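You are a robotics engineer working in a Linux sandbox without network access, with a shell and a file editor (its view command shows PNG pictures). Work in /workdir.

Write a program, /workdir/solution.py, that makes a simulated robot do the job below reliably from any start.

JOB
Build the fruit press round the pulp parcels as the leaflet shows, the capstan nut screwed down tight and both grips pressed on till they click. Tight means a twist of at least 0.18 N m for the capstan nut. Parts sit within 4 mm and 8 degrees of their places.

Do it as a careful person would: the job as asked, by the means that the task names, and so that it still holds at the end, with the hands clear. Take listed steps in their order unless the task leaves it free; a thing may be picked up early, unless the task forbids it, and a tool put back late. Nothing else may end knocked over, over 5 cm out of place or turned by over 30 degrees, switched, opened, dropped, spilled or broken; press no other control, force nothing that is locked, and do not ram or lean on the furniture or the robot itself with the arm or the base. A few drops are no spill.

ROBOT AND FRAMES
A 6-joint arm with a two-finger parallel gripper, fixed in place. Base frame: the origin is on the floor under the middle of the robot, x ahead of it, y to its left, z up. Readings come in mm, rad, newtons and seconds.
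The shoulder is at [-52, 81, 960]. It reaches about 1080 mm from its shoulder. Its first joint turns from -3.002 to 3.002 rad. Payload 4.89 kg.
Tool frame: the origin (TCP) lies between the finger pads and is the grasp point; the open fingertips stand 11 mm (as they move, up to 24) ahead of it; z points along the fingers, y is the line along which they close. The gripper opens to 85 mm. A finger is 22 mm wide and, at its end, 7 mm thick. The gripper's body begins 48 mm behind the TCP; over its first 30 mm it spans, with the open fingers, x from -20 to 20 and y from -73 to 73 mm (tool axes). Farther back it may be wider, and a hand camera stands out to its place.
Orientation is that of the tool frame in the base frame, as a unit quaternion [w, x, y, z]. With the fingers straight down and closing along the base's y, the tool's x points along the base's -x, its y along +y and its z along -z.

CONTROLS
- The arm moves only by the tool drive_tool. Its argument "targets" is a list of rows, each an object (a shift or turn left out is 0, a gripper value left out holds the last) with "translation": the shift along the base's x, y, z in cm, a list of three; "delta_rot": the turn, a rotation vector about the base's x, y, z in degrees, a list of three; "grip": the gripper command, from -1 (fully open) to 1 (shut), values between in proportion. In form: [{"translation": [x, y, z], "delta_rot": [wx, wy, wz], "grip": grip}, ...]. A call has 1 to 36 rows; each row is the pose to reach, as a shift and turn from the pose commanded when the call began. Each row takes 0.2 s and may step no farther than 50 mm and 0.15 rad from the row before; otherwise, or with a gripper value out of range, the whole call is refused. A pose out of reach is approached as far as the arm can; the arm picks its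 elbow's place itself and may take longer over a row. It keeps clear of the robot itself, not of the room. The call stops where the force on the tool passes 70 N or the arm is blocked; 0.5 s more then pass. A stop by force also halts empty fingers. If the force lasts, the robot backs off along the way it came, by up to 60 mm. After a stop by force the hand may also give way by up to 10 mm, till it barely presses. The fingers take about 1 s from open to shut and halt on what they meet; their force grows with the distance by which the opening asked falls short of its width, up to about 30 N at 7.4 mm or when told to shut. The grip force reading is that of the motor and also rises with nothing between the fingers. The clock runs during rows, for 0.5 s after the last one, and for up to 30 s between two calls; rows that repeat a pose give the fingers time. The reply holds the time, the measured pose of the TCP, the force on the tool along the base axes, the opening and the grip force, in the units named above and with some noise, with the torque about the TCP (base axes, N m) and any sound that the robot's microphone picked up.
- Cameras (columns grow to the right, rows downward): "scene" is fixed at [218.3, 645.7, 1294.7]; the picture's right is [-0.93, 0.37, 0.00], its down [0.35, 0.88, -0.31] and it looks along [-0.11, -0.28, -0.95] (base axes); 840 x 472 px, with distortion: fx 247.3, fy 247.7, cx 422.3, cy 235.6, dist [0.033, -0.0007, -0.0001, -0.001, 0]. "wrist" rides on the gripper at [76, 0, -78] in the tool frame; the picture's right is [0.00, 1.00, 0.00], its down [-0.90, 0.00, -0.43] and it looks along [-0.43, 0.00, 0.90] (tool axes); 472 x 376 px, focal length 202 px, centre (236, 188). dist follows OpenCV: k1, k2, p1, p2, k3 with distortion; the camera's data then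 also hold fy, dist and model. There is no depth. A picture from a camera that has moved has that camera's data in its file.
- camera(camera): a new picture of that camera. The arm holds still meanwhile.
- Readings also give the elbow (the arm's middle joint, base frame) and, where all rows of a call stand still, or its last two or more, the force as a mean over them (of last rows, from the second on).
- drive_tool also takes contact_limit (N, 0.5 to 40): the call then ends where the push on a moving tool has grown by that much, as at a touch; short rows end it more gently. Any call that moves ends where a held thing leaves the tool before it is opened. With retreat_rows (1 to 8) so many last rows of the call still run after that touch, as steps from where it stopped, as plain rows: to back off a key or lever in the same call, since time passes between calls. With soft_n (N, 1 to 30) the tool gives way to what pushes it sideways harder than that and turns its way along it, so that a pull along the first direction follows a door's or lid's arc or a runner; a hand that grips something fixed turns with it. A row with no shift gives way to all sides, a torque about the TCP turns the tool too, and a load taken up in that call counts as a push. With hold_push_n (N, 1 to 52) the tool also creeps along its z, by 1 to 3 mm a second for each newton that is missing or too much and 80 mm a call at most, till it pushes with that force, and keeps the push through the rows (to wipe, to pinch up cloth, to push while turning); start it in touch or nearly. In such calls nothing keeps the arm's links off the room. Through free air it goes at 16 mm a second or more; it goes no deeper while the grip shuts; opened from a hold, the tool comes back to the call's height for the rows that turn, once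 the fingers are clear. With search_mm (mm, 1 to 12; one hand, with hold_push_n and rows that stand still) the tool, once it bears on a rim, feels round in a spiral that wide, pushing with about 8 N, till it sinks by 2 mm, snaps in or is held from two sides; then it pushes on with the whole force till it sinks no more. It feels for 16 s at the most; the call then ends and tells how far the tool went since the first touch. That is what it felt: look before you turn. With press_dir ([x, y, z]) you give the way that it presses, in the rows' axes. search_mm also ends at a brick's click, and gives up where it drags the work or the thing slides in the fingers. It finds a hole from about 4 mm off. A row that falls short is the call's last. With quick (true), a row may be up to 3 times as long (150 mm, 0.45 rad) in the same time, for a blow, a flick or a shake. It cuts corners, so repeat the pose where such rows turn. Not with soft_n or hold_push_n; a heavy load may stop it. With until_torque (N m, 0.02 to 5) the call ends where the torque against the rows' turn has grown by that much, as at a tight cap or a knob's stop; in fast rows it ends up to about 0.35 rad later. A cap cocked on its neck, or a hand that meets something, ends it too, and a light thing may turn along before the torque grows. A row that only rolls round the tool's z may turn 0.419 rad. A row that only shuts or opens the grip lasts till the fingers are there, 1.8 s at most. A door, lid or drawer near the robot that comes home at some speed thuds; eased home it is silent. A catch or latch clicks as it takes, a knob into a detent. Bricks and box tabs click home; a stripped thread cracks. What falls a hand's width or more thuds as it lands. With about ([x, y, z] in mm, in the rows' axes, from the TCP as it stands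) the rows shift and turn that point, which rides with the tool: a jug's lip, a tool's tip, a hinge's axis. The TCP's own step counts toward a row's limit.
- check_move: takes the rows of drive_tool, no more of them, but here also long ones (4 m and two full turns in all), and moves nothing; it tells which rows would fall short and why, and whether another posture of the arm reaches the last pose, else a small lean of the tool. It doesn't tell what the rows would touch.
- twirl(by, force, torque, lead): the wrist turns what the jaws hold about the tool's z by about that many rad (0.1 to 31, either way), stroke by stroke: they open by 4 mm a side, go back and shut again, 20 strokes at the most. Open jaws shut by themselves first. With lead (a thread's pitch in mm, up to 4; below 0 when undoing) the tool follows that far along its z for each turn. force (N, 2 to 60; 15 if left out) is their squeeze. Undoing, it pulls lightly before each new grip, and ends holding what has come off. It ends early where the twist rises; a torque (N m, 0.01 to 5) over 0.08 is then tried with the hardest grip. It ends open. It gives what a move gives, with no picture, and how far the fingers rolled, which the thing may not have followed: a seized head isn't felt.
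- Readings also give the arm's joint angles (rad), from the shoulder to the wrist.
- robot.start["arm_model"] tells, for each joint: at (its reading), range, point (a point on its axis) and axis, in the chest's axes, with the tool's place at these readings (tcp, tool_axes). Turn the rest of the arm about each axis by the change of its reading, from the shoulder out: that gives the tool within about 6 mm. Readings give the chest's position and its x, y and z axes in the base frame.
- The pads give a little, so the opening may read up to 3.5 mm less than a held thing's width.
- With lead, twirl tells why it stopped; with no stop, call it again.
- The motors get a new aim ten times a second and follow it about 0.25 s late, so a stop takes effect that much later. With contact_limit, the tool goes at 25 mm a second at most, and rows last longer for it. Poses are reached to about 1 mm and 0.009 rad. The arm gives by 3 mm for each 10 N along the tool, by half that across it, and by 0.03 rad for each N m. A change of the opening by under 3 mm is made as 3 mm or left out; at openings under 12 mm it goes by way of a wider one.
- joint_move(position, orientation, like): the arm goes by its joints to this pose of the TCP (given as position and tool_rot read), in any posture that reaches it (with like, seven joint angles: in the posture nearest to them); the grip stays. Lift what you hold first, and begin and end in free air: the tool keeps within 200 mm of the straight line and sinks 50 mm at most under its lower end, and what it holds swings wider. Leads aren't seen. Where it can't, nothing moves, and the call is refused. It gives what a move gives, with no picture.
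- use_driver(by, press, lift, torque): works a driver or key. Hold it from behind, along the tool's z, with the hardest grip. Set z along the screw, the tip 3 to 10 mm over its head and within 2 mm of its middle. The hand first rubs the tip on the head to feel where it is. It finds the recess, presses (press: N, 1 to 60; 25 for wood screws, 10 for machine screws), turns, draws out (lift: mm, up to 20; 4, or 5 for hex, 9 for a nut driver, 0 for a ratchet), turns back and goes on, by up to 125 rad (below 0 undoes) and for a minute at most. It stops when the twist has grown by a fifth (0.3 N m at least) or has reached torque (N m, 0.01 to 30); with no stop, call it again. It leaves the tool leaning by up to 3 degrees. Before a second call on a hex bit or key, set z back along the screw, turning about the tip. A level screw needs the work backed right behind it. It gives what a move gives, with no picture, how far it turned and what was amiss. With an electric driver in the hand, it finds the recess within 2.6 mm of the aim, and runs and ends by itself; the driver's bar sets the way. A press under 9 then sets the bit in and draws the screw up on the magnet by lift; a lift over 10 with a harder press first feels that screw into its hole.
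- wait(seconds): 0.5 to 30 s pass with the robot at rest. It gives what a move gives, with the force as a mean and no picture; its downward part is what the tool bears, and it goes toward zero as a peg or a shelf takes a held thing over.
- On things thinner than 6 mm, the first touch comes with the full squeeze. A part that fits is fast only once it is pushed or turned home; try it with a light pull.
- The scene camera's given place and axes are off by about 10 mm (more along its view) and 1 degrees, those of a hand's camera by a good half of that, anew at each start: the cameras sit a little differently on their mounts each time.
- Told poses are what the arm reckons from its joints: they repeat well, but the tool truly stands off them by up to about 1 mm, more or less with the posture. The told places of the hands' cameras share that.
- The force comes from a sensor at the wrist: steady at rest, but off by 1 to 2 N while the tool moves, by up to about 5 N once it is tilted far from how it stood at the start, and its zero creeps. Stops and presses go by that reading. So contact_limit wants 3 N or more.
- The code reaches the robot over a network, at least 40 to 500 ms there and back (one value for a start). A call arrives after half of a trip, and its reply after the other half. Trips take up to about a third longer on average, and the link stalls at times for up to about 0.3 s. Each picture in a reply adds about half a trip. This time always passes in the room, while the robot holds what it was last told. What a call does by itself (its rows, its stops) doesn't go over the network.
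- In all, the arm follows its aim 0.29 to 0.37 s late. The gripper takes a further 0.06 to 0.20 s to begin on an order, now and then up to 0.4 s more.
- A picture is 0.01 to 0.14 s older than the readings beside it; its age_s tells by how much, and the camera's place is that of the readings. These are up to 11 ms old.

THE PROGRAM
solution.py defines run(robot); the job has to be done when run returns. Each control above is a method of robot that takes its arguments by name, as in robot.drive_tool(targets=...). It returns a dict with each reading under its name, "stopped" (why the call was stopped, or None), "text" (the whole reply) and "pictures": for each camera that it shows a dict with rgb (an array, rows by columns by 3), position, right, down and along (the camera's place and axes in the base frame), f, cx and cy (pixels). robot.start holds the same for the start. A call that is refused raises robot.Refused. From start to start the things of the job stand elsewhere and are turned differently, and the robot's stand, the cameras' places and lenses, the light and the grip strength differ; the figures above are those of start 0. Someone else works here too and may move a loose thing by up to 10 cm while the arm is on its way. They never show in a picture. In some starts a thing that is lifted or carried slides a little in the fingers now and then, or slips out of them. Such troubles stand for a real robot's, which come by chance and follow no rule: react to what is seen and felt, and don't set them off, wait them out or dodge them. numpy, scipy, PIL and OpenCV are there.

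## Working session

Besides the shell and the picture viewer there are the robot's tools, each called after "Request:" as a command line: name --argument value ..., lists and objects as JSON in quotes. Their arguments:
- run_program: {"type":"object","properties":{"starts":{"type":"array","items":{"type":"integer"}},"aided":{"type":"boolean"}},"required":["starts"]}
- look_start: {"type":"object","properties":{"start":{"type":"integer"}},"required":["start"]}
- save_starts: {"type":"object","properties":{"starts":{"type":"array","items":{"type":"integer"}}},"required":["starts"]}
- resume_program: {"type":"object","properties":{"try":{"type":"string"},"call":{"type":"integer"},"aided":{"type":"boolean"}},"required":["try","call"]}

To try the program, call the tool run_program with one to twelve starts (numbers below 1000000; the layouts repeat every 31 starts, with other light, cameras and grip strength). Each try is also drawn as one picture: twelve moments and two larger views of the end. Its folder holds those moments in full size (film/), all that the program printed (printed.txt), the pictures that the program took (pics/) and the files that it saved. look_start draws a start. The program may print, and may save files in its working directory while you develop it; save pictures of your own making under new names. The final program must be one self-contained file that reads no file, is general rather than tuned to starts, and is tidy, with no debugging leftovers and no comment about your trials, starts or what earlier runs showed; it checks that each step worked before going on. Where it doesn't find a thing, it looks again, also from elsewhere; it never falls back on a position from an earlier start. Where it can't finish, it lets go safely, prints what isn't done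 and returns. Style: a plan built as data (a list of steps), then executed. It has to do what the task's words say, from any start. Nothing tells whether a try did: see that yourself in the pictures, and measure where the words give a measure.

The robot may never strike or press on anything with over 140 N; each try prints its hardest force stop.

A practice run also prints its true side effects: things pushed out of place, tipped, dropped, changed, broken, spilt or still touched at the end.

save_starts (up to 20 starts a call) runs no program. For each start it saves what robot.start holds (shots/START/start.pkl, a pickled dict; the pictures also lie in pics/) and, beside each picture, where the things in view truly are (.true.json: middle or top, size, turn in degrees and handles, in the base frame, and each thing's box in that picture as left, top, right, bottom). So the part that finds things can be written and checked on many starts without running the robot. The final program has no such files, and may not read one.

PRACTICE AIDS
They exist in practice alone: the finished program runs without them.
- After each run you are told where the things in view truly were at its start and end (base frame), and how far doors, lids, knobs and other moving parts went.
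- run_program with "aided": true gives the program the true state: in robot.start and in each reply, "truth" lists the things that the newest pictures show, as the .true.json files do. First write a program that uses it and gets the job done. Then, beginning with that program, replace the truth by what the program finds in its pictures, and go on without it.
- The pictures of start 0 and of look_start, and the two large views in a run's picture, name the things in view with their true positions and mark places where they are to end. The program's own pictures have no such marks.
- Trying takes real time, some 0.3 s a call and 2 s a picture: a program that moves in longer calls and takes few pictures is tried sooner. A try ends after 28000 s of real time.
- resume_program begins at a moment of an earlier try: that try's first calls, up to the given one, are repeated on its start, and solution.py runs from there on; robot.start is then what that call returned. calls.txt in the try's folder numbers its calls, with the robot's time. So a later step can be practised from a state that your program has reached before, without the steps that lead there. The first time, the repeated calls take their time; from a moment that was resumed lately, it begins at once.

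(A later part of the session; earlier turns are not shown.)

```bash
cd /workdir && ls && cat build.sh && wc -l src/* && cat src/a_geom.py
```

```text
build.sh
d16
d9
pics
runs
shots
solution.py
src
start0
v
#!/bin/bash
cd /workdir; cat src/[a-h]_*.py "$@" > solution.py
  190 src/a_geom.py
  102 src/b_parts.py
   67 src/base.py
  102 src/c_fit.py
  192 src/d_find.py
  169 src/e_arm.py
   21 src/x1.py
   24 src/x2.py
   16 src/x3.py
  883 total
"""Builds the fruit press: finds the parts with the wrist camera and fits them in the leaflet's order."""
import itertools
from functools import cached_property, lru_cache

import cv2
import numpy as np
from scipy.spatial import ConvexHull
from scipy.spatial.transform import Rotation

# ---------------------------------------------------------------- poses (4 x 4, mm and rad)

DEG = np.pi / 180
UP = np.array([0.0, 0.0, 1.0])


def shift(x=0.0, y=0.0, z=0.0):
    pose = np.eye(4)
    pose[:3, 3] = x, y, z
    return pose


def turn(x=0.0, y=0.0, z=0.0):
    pose = np.eye(4)
    pose[:3, :3] = cv2.Rodrigues(np.array([x, y, z], float))[0]
    return pose


def twist(six):
    return shift(*six[:3]) @ turn(*six[3:6])


def inverse(pose):
    back = np.eye(4)
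    back[:3, :3] = pose[:3, :3].T
    back[:3, 3] = -pose[:3, :3].T @ pose[:3, 3]
    return back


def apply(pose, points):
    return np.asarray(points, float) @ pose[:3, :3].T + pose[:3, 3]


def rotvec(pose):
    return Rotation.from_matrix(pose[:3, :3]).as_rotvec()


def heading(pose):
    return np.arctan2(pose[1, 0], pose[0, 0])


def wrap(angle):
    return (angle + np.pi) % (2 * np.pi) - np.pi


def norm(vector):
    return np.linalg.norm(vector, axis=-1)


def gap(a, b):
    """Level distance between the origins of two poses."""
    return norm(a[:2, 3] - b[:2, 3])


# ---------------------------------------------------------------- shapes made of convex solids

def box(x0, x1, y0, y1, z0, z1):
    return np.array(list(itertools.product((x0, x1), (y0, y1), (z0, z1))), float)


def arc(radius, start=0.0, end=360.0, count=37):
    angles = np.linspace(start, end, count) * DEG
    return radius * np.c_[np.cos(angles), np.sin(angles)]


def prism(outline, *heights):
    return np.array([(x, y, z) for z in heights for x, y in outline], float)


def lathe(profile, x=0.0, y=0.0, count=37):
    return np.vstack([prism(arc(r, count=count)[:-1] + (x, y), z) for r, z in profile])


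def ring(radius, z, x=0.0, y=0.0):
    return prism(arc(radius, count=int(np.clip(2 * radius, 13, 73))) + (x, y), z)


def spun(solid, degrees):
    return apply(turn(z=degrees * DEG), solid)


def faces_of(solid):
    faces = ConvexHull(solid).equations
    return faces[np.unique(faces.round(4), axis=0, return_index=True)[1]]


def depth_outside(solids_faces, points):
    """About how far each point lies outside the nearest of the convex solids; below 0 inside."""
    return np.min([(points @ faces[:, :3].T + faces[:, 3]).max(1) for faces in solids_faces], 0)


class Shape:
    """Convex solids, hollow ones that hide nothing, and lines drawn on upward faces."""

    def __init__(self, solids, hollow=(), lines=(), crease=28.0, step=2.0):
        self.solids = list(solids) + list(hollow)
        self.faces = [faces_of(solid) for solid in solids]
        self.corners = np.vstack(self.solids + list(lines))
        edges, first = [], 0
        for solid in self.solids:
            hull = ConvexHull(solid)
            for one, others in enumerate(hull.neighbors):
                for other in others[others > one]:
                    left, right = hull.equations[one, :3], hull.equations[other, :3]
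                    if left @ right < 0.9999:
                        ends = np.intersect1d(hull.simplices[one], hull.simplices[other])
                        edges.append((*(ends + first), *left, *right, left @ right < np.cos(crease * DEG)))
            first += len(solid)
        for line in lines:
            edges += [(first + i, first + i + 1, *UP, *UP, True) for i in range(len(line) - 1)]
            first += len(line)
        edges = np.array(edges)
        ends = edges[:, :2].astype(int)
        lengths = norm(self.corners[ends[:, 1]] - self.corners[ends[:, 0]])
        counts = np.maximum(1, np.round(lengths / step)).astype(int)
        self.share = np.concatenate([(np.arange(n) + 0.5) / n for n in counts])[:, None]
        self.ends, edges = np.repeat(ends, counts, 0), np.repeat(edges, counts, 0)
        start, end = self.corners[self.ends[:, 0]], self.corners[self.ends[:, 1]]
        self.points = start + self.share * (end - start)
        self.tangents = (end - start) / norm(end - start)[:, None]
        self.left, self.right, self.sharp = edges[:, 2:5], edges[:, 5:8], edges[:, 8] > 0
        self.middle = (self.corners.min(0) + self.corners.max(0)) / 2
        self.radius = norm(self.corners - self.middle).max()

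    @cached_property
    def skin(self):
        """Points spread over the whole surface."""
        cell = 3.0 if self.radius < 200 else 12.0
        points = [self.points]
        for solid in self.solids:
            for triangle in solid[ConvexHull(solid).simplices]:
                count = int(norm(triangle - np.roll(triangle, 1, 0)).max() / cell) + 1
                points.append(np.array([(i, j, count - i - j) for i in range(count + 1)
                                        for j in range(count + 1 - i)]) @ triangle / count)
        points = np.vstack(points)
        return points[np.unique(np.round(points / cell), axis=0, return_index=True)[1]]

    def edges_facing(self, eye):
        """Indices of the edge points that lie on a crease or on the outline, seen from the eye."""
        rays = eye - self.points
        left, right = (rays * self.left).sum(1) > 0, (rays * self.right).sum(1) > 0
        return np.flatnonzero((left != right) | (self.sharp & left))

    def hides(self, eye, points, swell):
        """Which points the solids, swollen by so many mm, hide from the eye."""
        hidden = np.zeros(len(points), bool)
        rays = points - eye
        along = np.clip(rays @ (self.middle - eye) / (rays * rays).sum(1), 0, 1)
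        near = np.flatnonzero(norm(eye + along[:, None] * rays - self.middle) < self.radius + 3)
        for faces in self.faces if len(near) else ():
            start = points[near] @ faces[:, :3].T + faces[:, 3] - swell
            slope = faces[:, :3] @ eye + faces[:, 3] - swell - start
            cross = -start / np.where(np.abs(slope) < 1e-9, 1e-9, slope)
            enter = np.where(slope < 0, cross, 0).max(1).clip(0)
            leave = np.where(slope >= 0, cross, 1).min(1)
            hidden[near] |= enter < leave
        return hidden


def hand_solids(opening):
    """The gripper's pads and links at this opening, then its body and camera, in the tool frame."""
    side = opening / 2
    reach = np.sqrt(57.5 ** 2 - (side - 5.7) ** 2)
    swing = np.arctan2(37, 44) - np.arctan2(side - 5.7, reach)
    tip, joint = reach - 33.2, np.array([side + 7.5, reach - 77.5])
    outer = joint + (18, -6.5)
    knuckle = np.array([30.6, -83.5]) + turn(z=swing)[:2, :2] @ (31.5, -3.7)

    def link(half_width, *pivots):
        return [(x, *(pivot + rim)) for x in (-half_width, half_width)
                for pivot in pivots for rim in arc(6.5, 0, 315, 8)]

    pad = [(x, side + y, tip + z) for x in (-11, 11) for y, z in ((0, 0), (7, 0), (13, -30), (13, -38), (0, -38))]
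    finger = [pad, link(13.5, joint, outer), link(19.5, joint, np.array([13.2, -77.5])),
              link(13.5, outer, knuckle), link(8, knuckle, np.array([30.6, -83.5]))]
    camera = [(x, y, z) for y in (-15, 15) for x, z in ((68, -93), (93, -81), (105, -106), (80, -118))]
    stalk = [(x, y, z) for y in (-7, 7) for x, z in ((30, -136), (30, -122), (80, -100), (80, -114))]
    body = [np.vstack([box(-16, 16, -22, 22, -50, -48), box(-16, 16, -41, 41, -92, -76)]),
            lathe([(39, -290), (39, -98), (30, -88)], count=13), box(-57, -30, -19, 19, -126, -83), camera, stalk]
    fingers = [np.array(part) * (1, sign, 1) for part in finger for sign in (1, -1)]
    return fingers + [np.array(part, float) for part in body]
```

```bash
cd /workdir && cat src/b_parts.py src/c_fit.py
```

```text
# ---------------------------------------------------------------- the parts, each in its own frame

FLOOR, SPINDLE_TOP = 56.0, 212.0
EYE_X, EYE_Y, EYE_TOP = 83.5, 11.5, 80.0
PIN_X, ARM_TOP, PIN_TOP = 55.5, 10.2, 25.0
PRONG = 29.0


def pan_shape():
    lug = [(x, y, z) for y in (-7, 7) for x, z in ((70.8, FLOOR), (79.2, FLOOR), (79.2, 64.2), (74.2, 64.2))]
    rib = [(x, y, z) for x in (61.2, 72.3) for y, z in ((-1.3, FLOOR), (1.3, FLOOR), (0, 64.7))]
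    spout = [(side * x, -y, z) for side in (1, -1)
             for x, y, z in ((16.7, 97, 65), (13.7, 97, 54), (11.1, 127, 56.2), (9.1, 127, 48))]
    spindle = lathe([(6.9, FLOOR), (6.9, 208), (4.5, SPINDLE_TOP)], count=25)
    return Shape([spindle, np.array(spout)] + [spun(lug, 45 + 90 * k) for k in range(4)] + [spun(rib, 0), spun(rib, 180)],
                 hollow=[lathe([(94, 52.8), (98.4, 67.1)], count=73)], lines=[ring(94.3, 67.1)])


def washer_shape(radius, thickness, hub, height):
    return Shape([lathe([(radius, 0), (radius, thickness)], count=49), lathe([(hub, thickness), (hub, height)])],
                 lines=[ring(7.8, height)], step=1.5)


def parcel_shape():
    def outline(inset):
        start = np.arcsin((19.6 + inset) / (55.5 - inset)) / DEG
        bow = arc(55.5 - inset, start, 180 - start, 21)
        return np.vstack([bow, [(bow[-1, 0] + 3.6, 14.5 + inset), (bow[0, 0] - 3.6, 14.5 + inset)]]) - (0, 35)
    layers = ((3.7, 0), (1.1, 1.8), (0, 6.1))
    return Shape([np.vstack([prism(outline(inset), z, 58 - z) for inset, z in layers])], crease=80)


def half_shape():
    stave = prism(np.vstack([arc(68.9, 79.2, 100.8, 5), arc(60.2, 100.8, 79.2, 2)]), 0, 85)
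    eyes = [lathe([(8.4, 56.5), (8.4, EYE_TOP)], x, EYE_Y, 25) for x in (EYE_X, -EYE_X)]
    return Shape([spun(stave, 25.1 * k) - (0, 40, 0) for k in range(-3, 4)] + [eye - (0, 40, 0) for eye in eyes],
                 lines=[ring(4, EYE_TOP, x, EYE_Y - 40) for x in (EYE_X, -EYE_X)])


def board_shape():
    def tooth(*section):
        return np.array([(x, y, z) for y in (-8.1, 8.1) for x, z in section], float)
    outer = tooth((38.6, 29.2), (39.7, 35), (42.3, 35), (42.3, 29.2))
    return Shape([prism(arc(58, 1.5, 178.5, 25) - (0, 29.5), 0, 11.5), box(-42.3, 42.3, -8.1, 8.1, 11.5, 29.2),
                  tooth((-9.1, 29.2), (-8.8, 35), (8.8, 35), (9.1, 29.2)), outer, outer * (-1, 1, 1)])


def nut_shape():
    ends = [lathe([(radius, low), (radius, high)], x, 0, 21) for x in (PIN_X, -PIN_X)
            for radius, low, high in ((10.8, 0, ARM_TOP), (3.2, ARM_TOP, PIN_TOP))]
    return Shape([lathe([(14.7, 0), (14.7, 28)]), box(-PIN_X, PIN_X, -6.9, 6.9, 0.1, ARM_TOP - 0.1)] + ends,
                 lines=[ring(7.5, 28)], step=1.5)


def staple_shape():
    prongs = [lathe([(1.8, 0), (2.9, 2.5), (2.9, PRONG)], x, 0, 17) for x in (EYE_Y, -EYE_Y)]
    return Shape([box(-17.7, 17.7, -3.6, 3.6, PRONG, 50)] + prongs, step=1.0)


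SHAPES = {
    "pan": pan_shape(),
    "disc": washer_shape(58.5, 3.5, 12.4, 36),
    "parcel": parcel_shape(),
    "half": half_shape(),
    "staple": staple_shape(),
    "holder": Shape([box(-30, 30, -35, 35, 0, 20)]),
    "board": board_shape(),
    "block": Shape([box(-46, 46, -12, 12, 0, 24)]),
    "plate": washer_shape(42, 5.9, 15.9, 18),
    "nut": nut_shape(),
    "grip": Shape([lathe([(8.9, 0), (10, 14), (11.7, 30), (11.2, 36), (9.4, 42)], count=25)], crease=40, step=1.0),
}
RACK_SEATS = [shift(0, y, 4) for y in (20, -20)]
SHAPES["rack"] = Shape(SHAPES["holder"].solids + [apply(seat, SHAPES["staple"].solids[0]) for seat in RACK_SEATS])
SHAPES["leaflet"] = Shape([np.array([(x, y, z) for y in (-217, 217) for x, z in ((0, 0), (147, 273), (190, 0))], float)], step=9)

# How many times a part looks the same in a turn about its z axis; round ones count as ROUND.
ROUND = 24
SYMMETRY = {"disc": ROUND, "plate": ROUND, "grip": ROUND, "block": 2, "staple": 2, "nut": 2, "rack": 2, "holder": 2}
# How a part lies on the table where it does not stand on its base.
LYING = {"grip": shift(0, 21, 8.9) @ turn(x=84.7 * DEG)}
# Colours as (mean, spread) of log red/green, log green/blue and log red, all relative to the table top.
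RED = ((0.95, 0.06, -0.15), (0.33, 0.08, 0.5))
PINE = ((0.26, 0.43, 0.0), (0.07, 0.11, 0.28))
BRASS = ((0.32, 1.1, 0.0), (0.14, 0.3, 0.35))
IRON = ((0.05, -0.03, -1.25), (0.07, 0.09, 0.36))
COLOURS = {
    "pan": [RED],
    "nut": [RED],
    "parcel": [((0.14, 0.21, 0.05), (0.045, 0.055, 0.22))],
    "half": [((0.37, 0.5, -0.3), (0.07, 0.12, 0.38)), ((0.15, 0.12, -1.25), (0.12, 0.18, 0.25))],
    "board": [PINE],
    "holder": [PINE],
    "rack": [PINE, BRASS],
    "staple": [BRASS],
    "block": [((0.42, 0.32, -0.6), (0.075, 0.09, 0.36))],
    "plate": [IRON],
    "grip": [((0.46, 0.38, 0.0), (0.12, 0.17, 0.2))],
    "leaflet": [((0.45, 0.2, -0.3), (0.17, 0.17, 0.6)), ((0.2, 0.2, -0.1), (0.05, 0.1, 0.5))],
}


# ---------------------------------------------------------------- fitting shapes to pictures

class View:
    """A wrist picture with the told place of its camera and the state of the hand."""

    def __init__(self, picture, tool, opening):
        self.rgb = np.ascontiguousarray(picture["rgb"])
        self.focal, self.centre = picture["f"], np.array([picture["cx"], picture["cy"]]) - 0.5
        self.told = shift(*picture["position"])
        axes = np.c_[picture["right"], picture["down"], picture["along"]]
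        self.told[:3, :3] = Rotation.from_matrix(axes).as_matrix()
        self.camera, self.tool, self.opening = self.told, tool, opening
        self.hand = Shape(hand_solids(opening)[:10], step=50)
        mix = np.array([[0.3, 0.5, 0.2], [0.8, -0.8, 0], [0, 0.6, -0.6]], np.float32)
        self.tones = self.rgb.astype(np.float32) @ mix.T
        self.maps = {}

    def project(self, points, camera=None):
        local = apply(inverse(self.camera if camera is None else camera), points)
        return local[..., :2] / np.maximum(local[..., 2:], 1.0) * self.focal + self.centre

    def inside(self, pixels, margin=3):
        return ((pixels > margin) & (pixels < np.array(self.rgb.shape[1::-1]) - 1 - margin)).all(-1)

    def on_level(self, pixels, z):
        """Where the rays through these pixels meet the level plane at height z."""
        flat = (np.asarray(pixels, float) - self.centre) / self.focal
        rays = np.concatenate([flat, np.ones_like(flat[..., :1])], -1) @ self.camera[:3, :3].T
        return self.camera[:3, 3] + rays * (z - self.camera[2, 3]) / np.minimum(rays[..., 2:], -1e-3)

    def visible(self, shape, pose, others=()):
        """Indices of the shape's edge points that this picture should show."""
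        eye = self.camera[:3, 3]
        index = shape.edges_facing(apply(inverse(pose), eye))
        index = index[self.inside(self.project(apply(pose, shape.points[index])))]
        screens = [(shape, pose, -0.15), (self.hand, self.tool, 1.2)] + [(*other, 0.3) for other in others]
        for screen, place, swell in screens:
            points = apply(inverse(place) @ pose, shape.points[index])
            index = index[~screen.hides(apply(inverse(place), eye), points, swell)]
        return index

    def find_edges(self, points, tangents, reach):
        """Looks across each expected edge; gives the best edge's pixel, the normal and the edge's contrast."""
        pixels = self.project(points)
        along = self.project(points + 0.5 * tangents) - pixels
        foreshortened = norm(along) < 0.1 * self.focal / norm(points - self.camera[:3, 3])
        along /= norm(along)[:, None] + 1e-9
        normals = along[:, ::-1] * (1, -1)
        offsets = np.arange(-np.ceil(reach) - 1.5, np.ceil(reach) + 1.6, 0.5)
        grid = pixels[:, None] + offsets[:, None] * normals[:, None]
        profile = sum(cv2.remap(self.tones, (grid + side * along[:, None]).astype(np.float32), None,
                                cv2.INTER_CUBIC, borderMode=cv2.BORDER_REPLICATE) for side in (-1, 0, 1)) / 3
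        slope = norm(profile[:, 2:] - profile[:, :-2])
        before, here, after = slope[:, :-2], slope[:, 1:-1], slope[:, 2:]
        offsets = offsets[2:-2]
        merit = np.where((here >= before) & (here > after), np.sqrt(here), 0) * np.exp(-(offsets / reach) ** 2)
        best = (np.arange(len(points)), merit.argmax(1))
        bend = np.minimum(before[best] - 2 * here[best] + after[best], -1e-6)
        offset = offsets[best[1]] + np.clip(0.25 * (before[best] - after[best]) / bend, -0.5, 0.5)
        contrast = np.where((merit[best] > 0) & ~foreshortened, here[best], 0)
        return pixels + offset[:, None] * normals, normals, contrast


def fit_edges(scene, spread, reaches):
    """Finds the numbers x, each expected within its spread of 0, that lay the shapes on the pictures' edges.

    scene(x) lists (view, camera pose, shape, shape's pose, other shapes that may hide it).
    Gives x, the share of the expected edge points that were found and their count.
    """
    spread = np.asarray(spread, float)
    x, agreement, count = np.zeros(len(spread)), 0.0, 0
    for reach in reaches:
        found = []
        for view, camera, shape, pose, others in scene(x):
            view.camera = camera
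            index = view.visible(shape, pose, others)
            found.append((index, *view.find_edges(apply(pose, shape.points[index]),
                                                  shape.tangents[index] @ pose[:3, :3].T, reach))
                         if len(index) else (index, np.zeros((0, 2)), np.zeros((0, 2)), np.zeros(0)))
        contrast = np.concatenate([entry[3] for entry in found])
        count = len(contrast)
        if count < 12:
            return x, 0.0, count
        trust = contrast ** 2 / (contrast ** 2 + 8.0 ** 2)

        def misses(values):
            return np.concatenate([((view.project(apply(pose, shape.points[index]), camera) - pixels) * normals).sum(1)
                                   for (view, camera, shape, pose, _), (index, pixels, normals, _)
                                   in zip(scene(values), found)])

        miss = misses(x)
        slopes = np.array([(misses(x + 1e-3 * step) - miss) * 1e3 for step in np.diag(spread)]).T
        change, scale = np.zeros(len(x)), max(0.35, 0.25 * reach)
        for _ in range(6):
            weight = trust / (1 + ((miss + slopes @ change) / scale) ** 2) / (3 * scale) ** 2
            normal = slopes.T @ (slopes * weight[:, None]) + np.eye(len(x))
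            change = -np.linalg.solve(normal, slopes.T @ (weight * miss) + x / spread)
        x = x + change * spread
        agreement = np.mean(trust * (np.abs(miss + slopes @ change) < 0.7))
    return x, agreement, count
```

```bash
cd /workdir && cat src/d_find.py src/e_arm.py
```

```text
# ---------------------------------------------------------------- finding parts in pictures

class Thing:
    """Something on the table or on the press, with the pose it is believed to have."""

    def __init__(self, kind, pose, score=1.0):
        self.kind, self.pose, self.score = kind, pose, score
        self.shape = SHAPES[kind]

    @property
    def middle(self):
        return apply(self.pose, self.shape.middle)


def screens(things):
    return [(thing.shape, thing.pose) for thing in things]


def nudged(pose, dx, dy, dz, yaw):
    return shift(*pose[:3, 3] + (dx, dy, dz)) @ turn(z=yaw) @ shift(*-pose[:3, 3]) @ pose


def silhouette(view, solids, pose, corner=(0, 0), size=None):
    mask = np.zeros(view.rgb.shape[:2] if size is None else (size, size), np.float32)
    for solid in solids:
        outline = np.clip(view.project(apply(pose, solid)) - corner, -4000, 4000)
        cv2.fillConvexPoly(mask, cv2.convexHull((outline * 8).astype(np.int32)), 1.0, cv2.LINE_8, 3)
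    return mask


def fringe(mask, width):
    return cv2.dilate(mask, cv2.getStructuringElement(cv2.MORPH_ELLIPSE, (2 * width + 1,) * 2)) - mask


def table_tint(view):
    """The commonest nearly grey tint in the picture, as log red/green and log green/blue."""
    logs = np.log(view.rgb[:230].reshape(-1, 3) + 4.0)
    tints = -np.diff(logs[(logs[:, 1] > 4.3) & (logs.max(1) < 5.5)])
    counts, bins, _ = np.histogram2d(*tints.T, bins=50, range=[(-0.25, 0.25)] * 2)
    peak = np.unravel_index(cv2.GaussianBlur(counts, None, 1.5).argmax(), counts.shape)
    return bins[list(peak)] + 0.005


class Finder:
    """Finds parts that rest on the table, by colour, outline and edges."""

    def __init__(self, table, tint):
        self.table, self.tint = table, tint

    def likeness(self, view, kind):
        """How much each pixel looks like the part, from 0 to 1, and NaN where the hand is in the way."""
        if kind not in view.maps:
            logs = np.log(view.rgb.astype(np.float32) + 4)
            tint = -np.diff(logs) - self.tint.astype(np.float32)
            free = cv2.dilate(silhouette(view, hand_solids(view.opening)[:11], view.tool), np.ones((5, 5))) == 0
            grey = free & (np.abs(tint).max(-1) < 0.06) & (logs[..., 1] > 4.2)
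            light = logs[..., 0] - (np.median(logs[..., 0][grey]) if grey.any() else 5.1)
            if kind == "disc":
                dots = cv2.morphologyEx(light, cv2.MORPH_BLACKHAT, np.ones((7, 7)))
                plain = (np.abs(cv2.blur(tint, (5, 5)) - (0.04, 0.01)).max(-1) < 0.09) & (cv2.blur(light, (7, 7)) > -0.6)
                like = np.clip(cv2.blur(cv2.dilate(dots, np.ones((7, 7))) * plain, (5, 5)) * 4 - 0.25, 0, 1)
            else:
                colour = np.dstack([tint, light])
                like = np.max([1 / (1 + ((((colour - mean) / spread) ** 2).sum(-1) / 6) ** 3)
                               for mean, spread in COLOURS[kind]], 0)
            view.maps[kind] = np.where(free, like, np.nan).astype(np.float32)
        return view.maps[kind]

    def at_points(self, views, kind, points):
        """The likeness at a grid of points in the room, averaged over the pictures that show them."""
        values = np.array([cv2.remap(self.likeness(view, kind), view.project(points).astype(np.float32), None,
                                     cv2.INTER_NEAREST, borderValue=np.nan) for view in views])
        return np.nansum(values, 0) / (np.isfinite(values).sum(0) + 0.3)

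    def grid(self, centre, span, height, cell=3.0):
        steps = np.arange(-span, span, cell)
        x, y = np.meshgrid(centre[0] + steps, centre[1] + steps)
        return np.dstack([x, y, np.full_like(x, self.table + height)])

    def resting(self, kind, point, yaw):
        return shift(point[0], point[1], self.table) @ turn(z=yaw) @ LYING.get(kind, np.eye(4))

    def likely_spots(self, views, kind, centre, span, count):
        """The places where a patch of the part's colour and size stands out."""
        corners = apply(LYING.get(kind, np.eye(4)), SHAPES[kind].corners)
        extent = np.ptp(corners, axis=0)
        points = self.grid(centre, span, {"pan": FLOOR, "disc": 3}.get(kind, 0.6 * extent[2]))
        like = self.at_points(views, kind, points).astype(np.float32)
        size = 0.11 * np.sqrt(extent[0] * extent[1])
        patch = cv2.GaussianBlur(like, None, size) - cv2.GaussianBlur(like, None, 2.2 * size)
        peaks = (patch >= cv2.dilate(patch, np.ones((int(3 * size),) * 2))) & (patch > 0.05)
        return points[peaks][np.argsort(-patch[peaks])][:count]

    def best_views(self, views, kind, point):
        """The pictures that show the surroundings of the point, the clearest first."""
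        around = np.asarray(point) + prism(arc(0.7 * SHAPES[kind].radius, count=13), 0)[None]
        ranked = []
        for view in views:
            ray = view.camera[:3, 3] - point
            shown = np.isfinite(cv2.remap(self.likeness(view, kind), view.project(around).astype(np.float32), None,
                                          cv2.INTER_NEAREST, borderValue=np.nan)).mean()
            if shown > 0.6:
                ranked.append((shown ** 3 * ray[2] / (ray @ ray), view))
        return [view for _, view in sorted(ranked, key=lambda entry: -entry[0])]

    def sweep(self, view, kind, point):
        """Slides and turns the part's outline over the picture near the point; gives the best distinct poses."""
        shape = SHAPES[kind]
        scale = view.focal / norm(view.camera[:3, 3] - point)
        centre = view.project(point).round()
        half, play = int(1.5 * shape.radius * scale) + 8, int((8 + 0.4 * min(shape.radius, 100)) * scale) + 2
        patch = cv2.warpAffine(self.likeness(view, kind), np.c_[np.eye(2), half + play - centre], (2 * (half + play) + 1,) * 2,
                               flags=cv2.INTER_NEAREST, borderValue=np.nan)
        patch = np.nan_to_num(patch, nan=0.3)
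        repeats = 1 if kind in LYING else SYMMETRY.get(kind, 1)
        tries = []
        for yaw in np.arange(0, 2 * np.pi / repeats, 10 * DEG if repeats < ROUND else 7):
            pose = self.resting(kind, point, yaw)
            mask = silhouette(view, shape.solids[kind == "pan":], pose, centre - half, 2 * half + 1)
            rim = fringe(mask, max(2, int(7 * scale)))
            match = cv2.matchTemplate(patch, mask / (mask.sum() + 1) - rim / (rim.sum() + 1), cv2.TM_CCORR)
            _, score, _, spot = cv2.minMaxLoc(match)
            moved = view.on_level([centre, centre + spot - play], point[2])
            tries.append((score, shift(*moved[1] - moved[0]) @ pose))
        scores = np.array([score for score, _ in tries])
        peaks = np.flatnonzero((scores >= np.roll(scores, 1)) & (scores >= np.roll(scores, -1))
                               & (scores > max(0.25, scores.max() - 0.12)))
        return [tries[i][1] for i in sorted(peaks, key=lambda i: -scores[i])[:3]]

    def contrast(self, view, kind, pose):
        """How much more the inside of the part's outline looks like it than the fringe outside does."""
        like, mask = self.likeness(view, kind), silhouette(view, SHAPES[kind].solids[kind == "pan":], pose)
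        inner, outer = (like[(area > 0) & np.isfinite(like)] for area in (mask, fringe(mask, 4)))
        return inner.mean() - outer.mean() if len(inner) and len(outer) else 0.0

    def find(self, views, kind, centre, span, count=6):
        """Everything within the span of the centre that may be such a part, the likeliest first."""
        found = []
        for spot in self.likely_spots(views, kind, centre, span, count):
            chosen = self.best_views(views, kind, spot)[:3]
            for pose in self.sweep(chosen[0], kind, spot) if chosen else ():
                pose, agreement, _ = refine(chosen, kind, pose, (8, 8, 1, 0.15), (6, 4, 3, 2, 1.5))
                contrast = np.mean([self.contrast(view, kind, pose) for view in chosen])
                if agreement > 0.3 and contrast > 0.25:
                    found.append(Thing(kind, pose, agreement + 0.5 * contrast))
        return sorted(found, key=lambda thing: -thing.score)

    def find_leaflet(self, views, pan):
        """The leaflet's stand behind the pan, told by its three rows of four drawings."""
        out = bearing(pan[:3, 3])
        centre = pan[:3, 3] + 250 * np.array([np.cos(out), np.sin(out), 0])
        rows = [(back, cv2.GaussianBlur(self.at_points(views, "leaflet", self.grid(centre, 600, height, 6.0)), None, 1.5))
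                for back, height in ((22, 41), (64, 119), (105, 195))]
        best = (0.2, None)
        for yaw in out + np.arange(-60, 61, 3) * DEG:
            total = np.zeros((100, 100))
            for back, like in rows:
                for side in range(-4, 5):
                    x, y = 50 + np.round(turn(z=yaw)[:2, :2] @ (back, 52.5 * side) / 6).astype(int)
                    total += like[y:y + 100, x:x + 100] * (1 / 12 if side % 2 else -1 / 15)
            if total.max() > best[0]:
                y, x = np.unravel_index(total.argmax(), total.shape)
                best = (total.max(), self.resting("leaflet", centre + (6 * x - 300, 6 * y - 300, 0), yaw))
        return None if best[1] is None else Thing("leaflet", best[1], best[0])


def refine(views, kind, pose, spread, reaches, others=()):
    """Shifts a part and turns it about the upright until its edges fit the pictures."""
    def scene(x):
        return [(view, view.camera, SHAPES[kind], nudged(pose, *x), others) for view in views]
    x, agreement, count = fit_edges(scene, spread, reaches)
    return nudged(pose, *x), agreement, count


def overlap(one, other):
    """Whether two things would take up the same room."""
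    if norm(one.middle - other.middle) > one.shape.radius + other.shape.radius:
        return False
    return any((depth_outside(a.shape.faces, apply(inverse(a.pose) @ b.pose, b.shape.skin[::3])) < -1.5).mean() > 0.03
               for a, b in ((one, other), (other, one))) or norm(one.middle - other.middle) < 12


def choose(candidates, wanted, known):
    """Picks the best candidates, as many of each kind as are wanted, that leave room for each other."""
    chosen = []
    for thing in sorted(candidates, key=lambda thing: -thing.score):
        if (sum(other.kind == thing.kind for other in chosen) < wanted.count(thing.kind)
                and not any(overlap(thing, other) for other in known + chosen)):
            chosen.append(thing)
    return chosen


# ---------------------------------------------------------------- the arm

SHOULDER = np.array([60.0, 0.0, 960.0])
UPPER_ARM, FOREARM, WRIST_SIDE, WRIST_LINK, TOOL_LENGTH = 425.0, 392.0, 134.0, 100.0, 242.0
ROLL_LIMIT = 2.92
FINGERS_DOWN = turn(y=np.pi)


class Trouble(Exception):
    """A step did not go as it should."""


def wrist_axes(position, pointing):
    """The wrist's centre, the axis of the lifting joints and the wrist's middle link, for a TCP and finger direction."""
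    centre = position - TOOL_LENGTH * pointing
    x, y, _ = centre - SHOULDER
    swivel = np.arctan2(y, x) - np.arcsin(min(1.0, WRIST_SIDE / np.hypot(x, y)))
    side = np.array([-np.sin(swivel), np.cos(swivel), 0.0])
    link = np.cross(pointing, side)
    return centre, side, link / norm(link)


class Posture:
    """How the arm stands, elbow up, with the tool at a pose."""

    def __init__(self, tool):
        centre, side, link = wrist_axes(tool[:3, 3], tool[:3, 2])
        wrist = centre - WRIST_LINK * link - WRIST_SIDE * side
        span = norm(wrist - SHOULDER)
        self.roll = np.arctan2(np.cross(-link, tool[:3, 0]) @ tool[:3, 2], -link @ tool[:3, 0])
        self.slack = UPPER_ARM + FOREARM - span
        self.possible = self.slack > 2.5 and span > 260 and abs(self.roll) < ROLL_LIMIT and abs(tool[:3, 2] @ side) < 0.86
        out = (wrist - SHOULDER) / span
        ahead = (span ** 2 + UPPER_ARM ** 2 - FOREARM ** 2) / (2 * span)
        elbow = SHOULDER + ahead * out + np.sqrt(max(0.0, UPPER_ARM ** 2 - ahead ** 2)) * np.cross(out, side)
        corner = wrist + WRIST_SIDE * side
        self.links = [(elbow, wrist, 50), (wrist - 20 * side, corner, 45), (corner - 20 * link, centre, 45),
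                      (elbow, elbow + 160 * side, 65)]


def bearing(point):
    return np.arctan2(point[1] - SHOULDER[1], point[0] - SHOULDER[0])


def distance_out(point):
    return norm(np.asarray(point)[:2] - SHOULDER[:2])


def polar(angle, radius, z):
    return np.array([SHOULDER[0] + radius * np.cos(angle), radius * np.sin(angle), z])


def hand_pose(point, yaw, tilt=0.0):
    """The tool at a point, its camera on the side away from yaw, its fingers tilted towards yaw."""
    return shift(*point) @ turn(z=yaw) @ turn(y=-tilt) @ FINGERS_DOWN


def raised(pose, by):
    return shift(z=by) @ pose


def within_reach(pose):
    """The pose, drawn in towards the robot as far as it has to be."""
    for _ in range(80):
        if Posture(pose).slack > 2.5:
            break
        pose = shift(*(SHOULDER - polar(bearing(pose[:3, 3]), 4.0, SHOULDER[2]))) @ pose
    return pose


def path(start, end, step=45.0):
    """Poses from start to end that swing round the robot and keep the last joint within its range."""
    ends = [np.array([bearing(pose[:3, 3]), distance_out(pose[:3, 3]), pose[2, 3], *pose[:3, 2], Posture(pose).roll])
            for pose in (start, end)]

    def at(share):
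        blend = ends[0] + share * (ends[1] - ends[0])
        pose = shift(*polar(*blend[:3]))
        pointing = blend[3:6] / norm(blend[3:6])
        link = wrist_axes(pose[:3, 3], pointing)[2]
        pose[:3, :3] = np.c_[-link, np.cross(link, pointing), pointing]
        return pose @ turn(z=blend[6])

    probes = [at(share) for share in np.linspace(0, 1, 9)]
    rows = 8 * max(max(norm(a[:3, 3] - b[:3, 3]) / step, norm(rotvec(inverse(a) @ b)) / 0.125)
                   for a, b in zip(probes, probes[1:]))
    count = max(1, int(np.ceil(rows)))
    return [at((i + 1) / count) for i in range(count)]


class Arm:
    """The robot's controls in terms of poses, with the latest readings."""

    def __init__(self, robot):
        self.robot = robot
        self.mount_error = np.eye(4)
        self.read(robot.start)
        self.aim, self.doubt = self.tool, 1.0
        self.mounts = [inverse(self.tool) @ View(robot.start["pictures"]["wrist"], self.tool, self.opening).told]

    def read(self, reply):
        w, x, y, z = reply["tool_rot"]
        self.tool = shift(*reply["position"])
        self.tool[:3, :3] = Rotation.from_quat([x, y, z, w]).as_matrix()
        self.opening, self.force = reply["opening"], np.array(reply["wrist_force"], float)
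        self.stopped, self.text = reply["stopped"], reply["text"]
        return reply

    @property
    def mount(self):
        """The camera's told pose in the tool frame, averaged to get rid of the readings' rounding."""
        return self.mounts[0] @ twist(np.mean([[*change[:3, 3], *rotvec(change)] for change in
                                               inverse(self.mounts[0]) @ np.array(self.mounts)], 0))

    def look(self):
        view = View(self.robot.camera(camera="wrist")["pictures"]["wrist"], self.tool, self.opening)
        if len(self.mounts) < 20:
            self.mounts.append(inverse(self.tool) @ view.told)
        self.tool = view.tool = view.told @ inverse(self.mount)
        view.camera = view.told @ self.mount_error
        return view

    def follow(self, poses, opening=None, **options):
        """Drives through the poses; tells whether it got to the last one."""
        for first in range(0, len(poses), 36):
            batch = poses[first:first + 36]
            rows = [{"translation": ((pose[:3, 3] - self.aim[:3, 3]) / 10).tolist(),
                     "delta_rot": (rotvec(pose @ inverse(self.aim)) / DEG).tolist()} for pose in batch]
            if opening is not None:
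                rows[0]["grip"] = float(np.clip(1 - opening / 42.5, -1, 1))
            self.read(self.robot.drive_tool(targets=rows, **options))
            if self.stopped:
                self.forget_aim(batch[0] if norm(rotvec(inverse(batch[0]) @ batch[-1])) < 0.02 else self.tool)
                return False
            self.aim = batch[-1]
        return True

    def forget_aim(self, turned_like=None):
        """After a stop, takes the measured place for the commanded one."""
        self.aim, self.doubt = (self.tool if turned_like is None else turned_like).copy(), 4.0
        self.aim[:3, 3] = self.tool[:3, 3]

    def move(self, *targets, opening=None, step=45.0):
        """Goes through free air to each target in turn."""
        poses = [self.aim]
        for target in targets:
            poses += path(poses[-1], target, step)
        if not self.follow(poses[1:], opening):
            raise Trouble("the arm was stopped: " + self.stopped)
        gain = max(0.15, self.doubt / (self.doubt + 1))
        offset = inverse(self.aim) @ self.tool
        self.aim, self.doubt = self.aim @ twist(gain * np.r_[offset[:3, 3], rotvec(offset)]), gain

    def feel(self, target, limit, step=10.0):
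        """Goes slowly to the target; tells whether something pushed back with the limit's force on the way."""
        return not self.follow(path(self.aim, target, step), contact_limit=limit)

    def set_opening(self, opening):
        self.follow([self.aim], opening)

    def rest(self):
        self.read(self.robot.wait(seconds=0.5))

    def aimed_at(self, point, yaw, elevation, distance):
        """The tool pose from which the camera looks at the point, towards yaw and down by the elevation."""
        camera = shift(*point) @ turn(z=yaw) @ turn(y=elevation + np.pi / 2) @ turn(z=np.pi / 2) @ shift(z=-distance)
        return camera @ inverse(self.mount)
```

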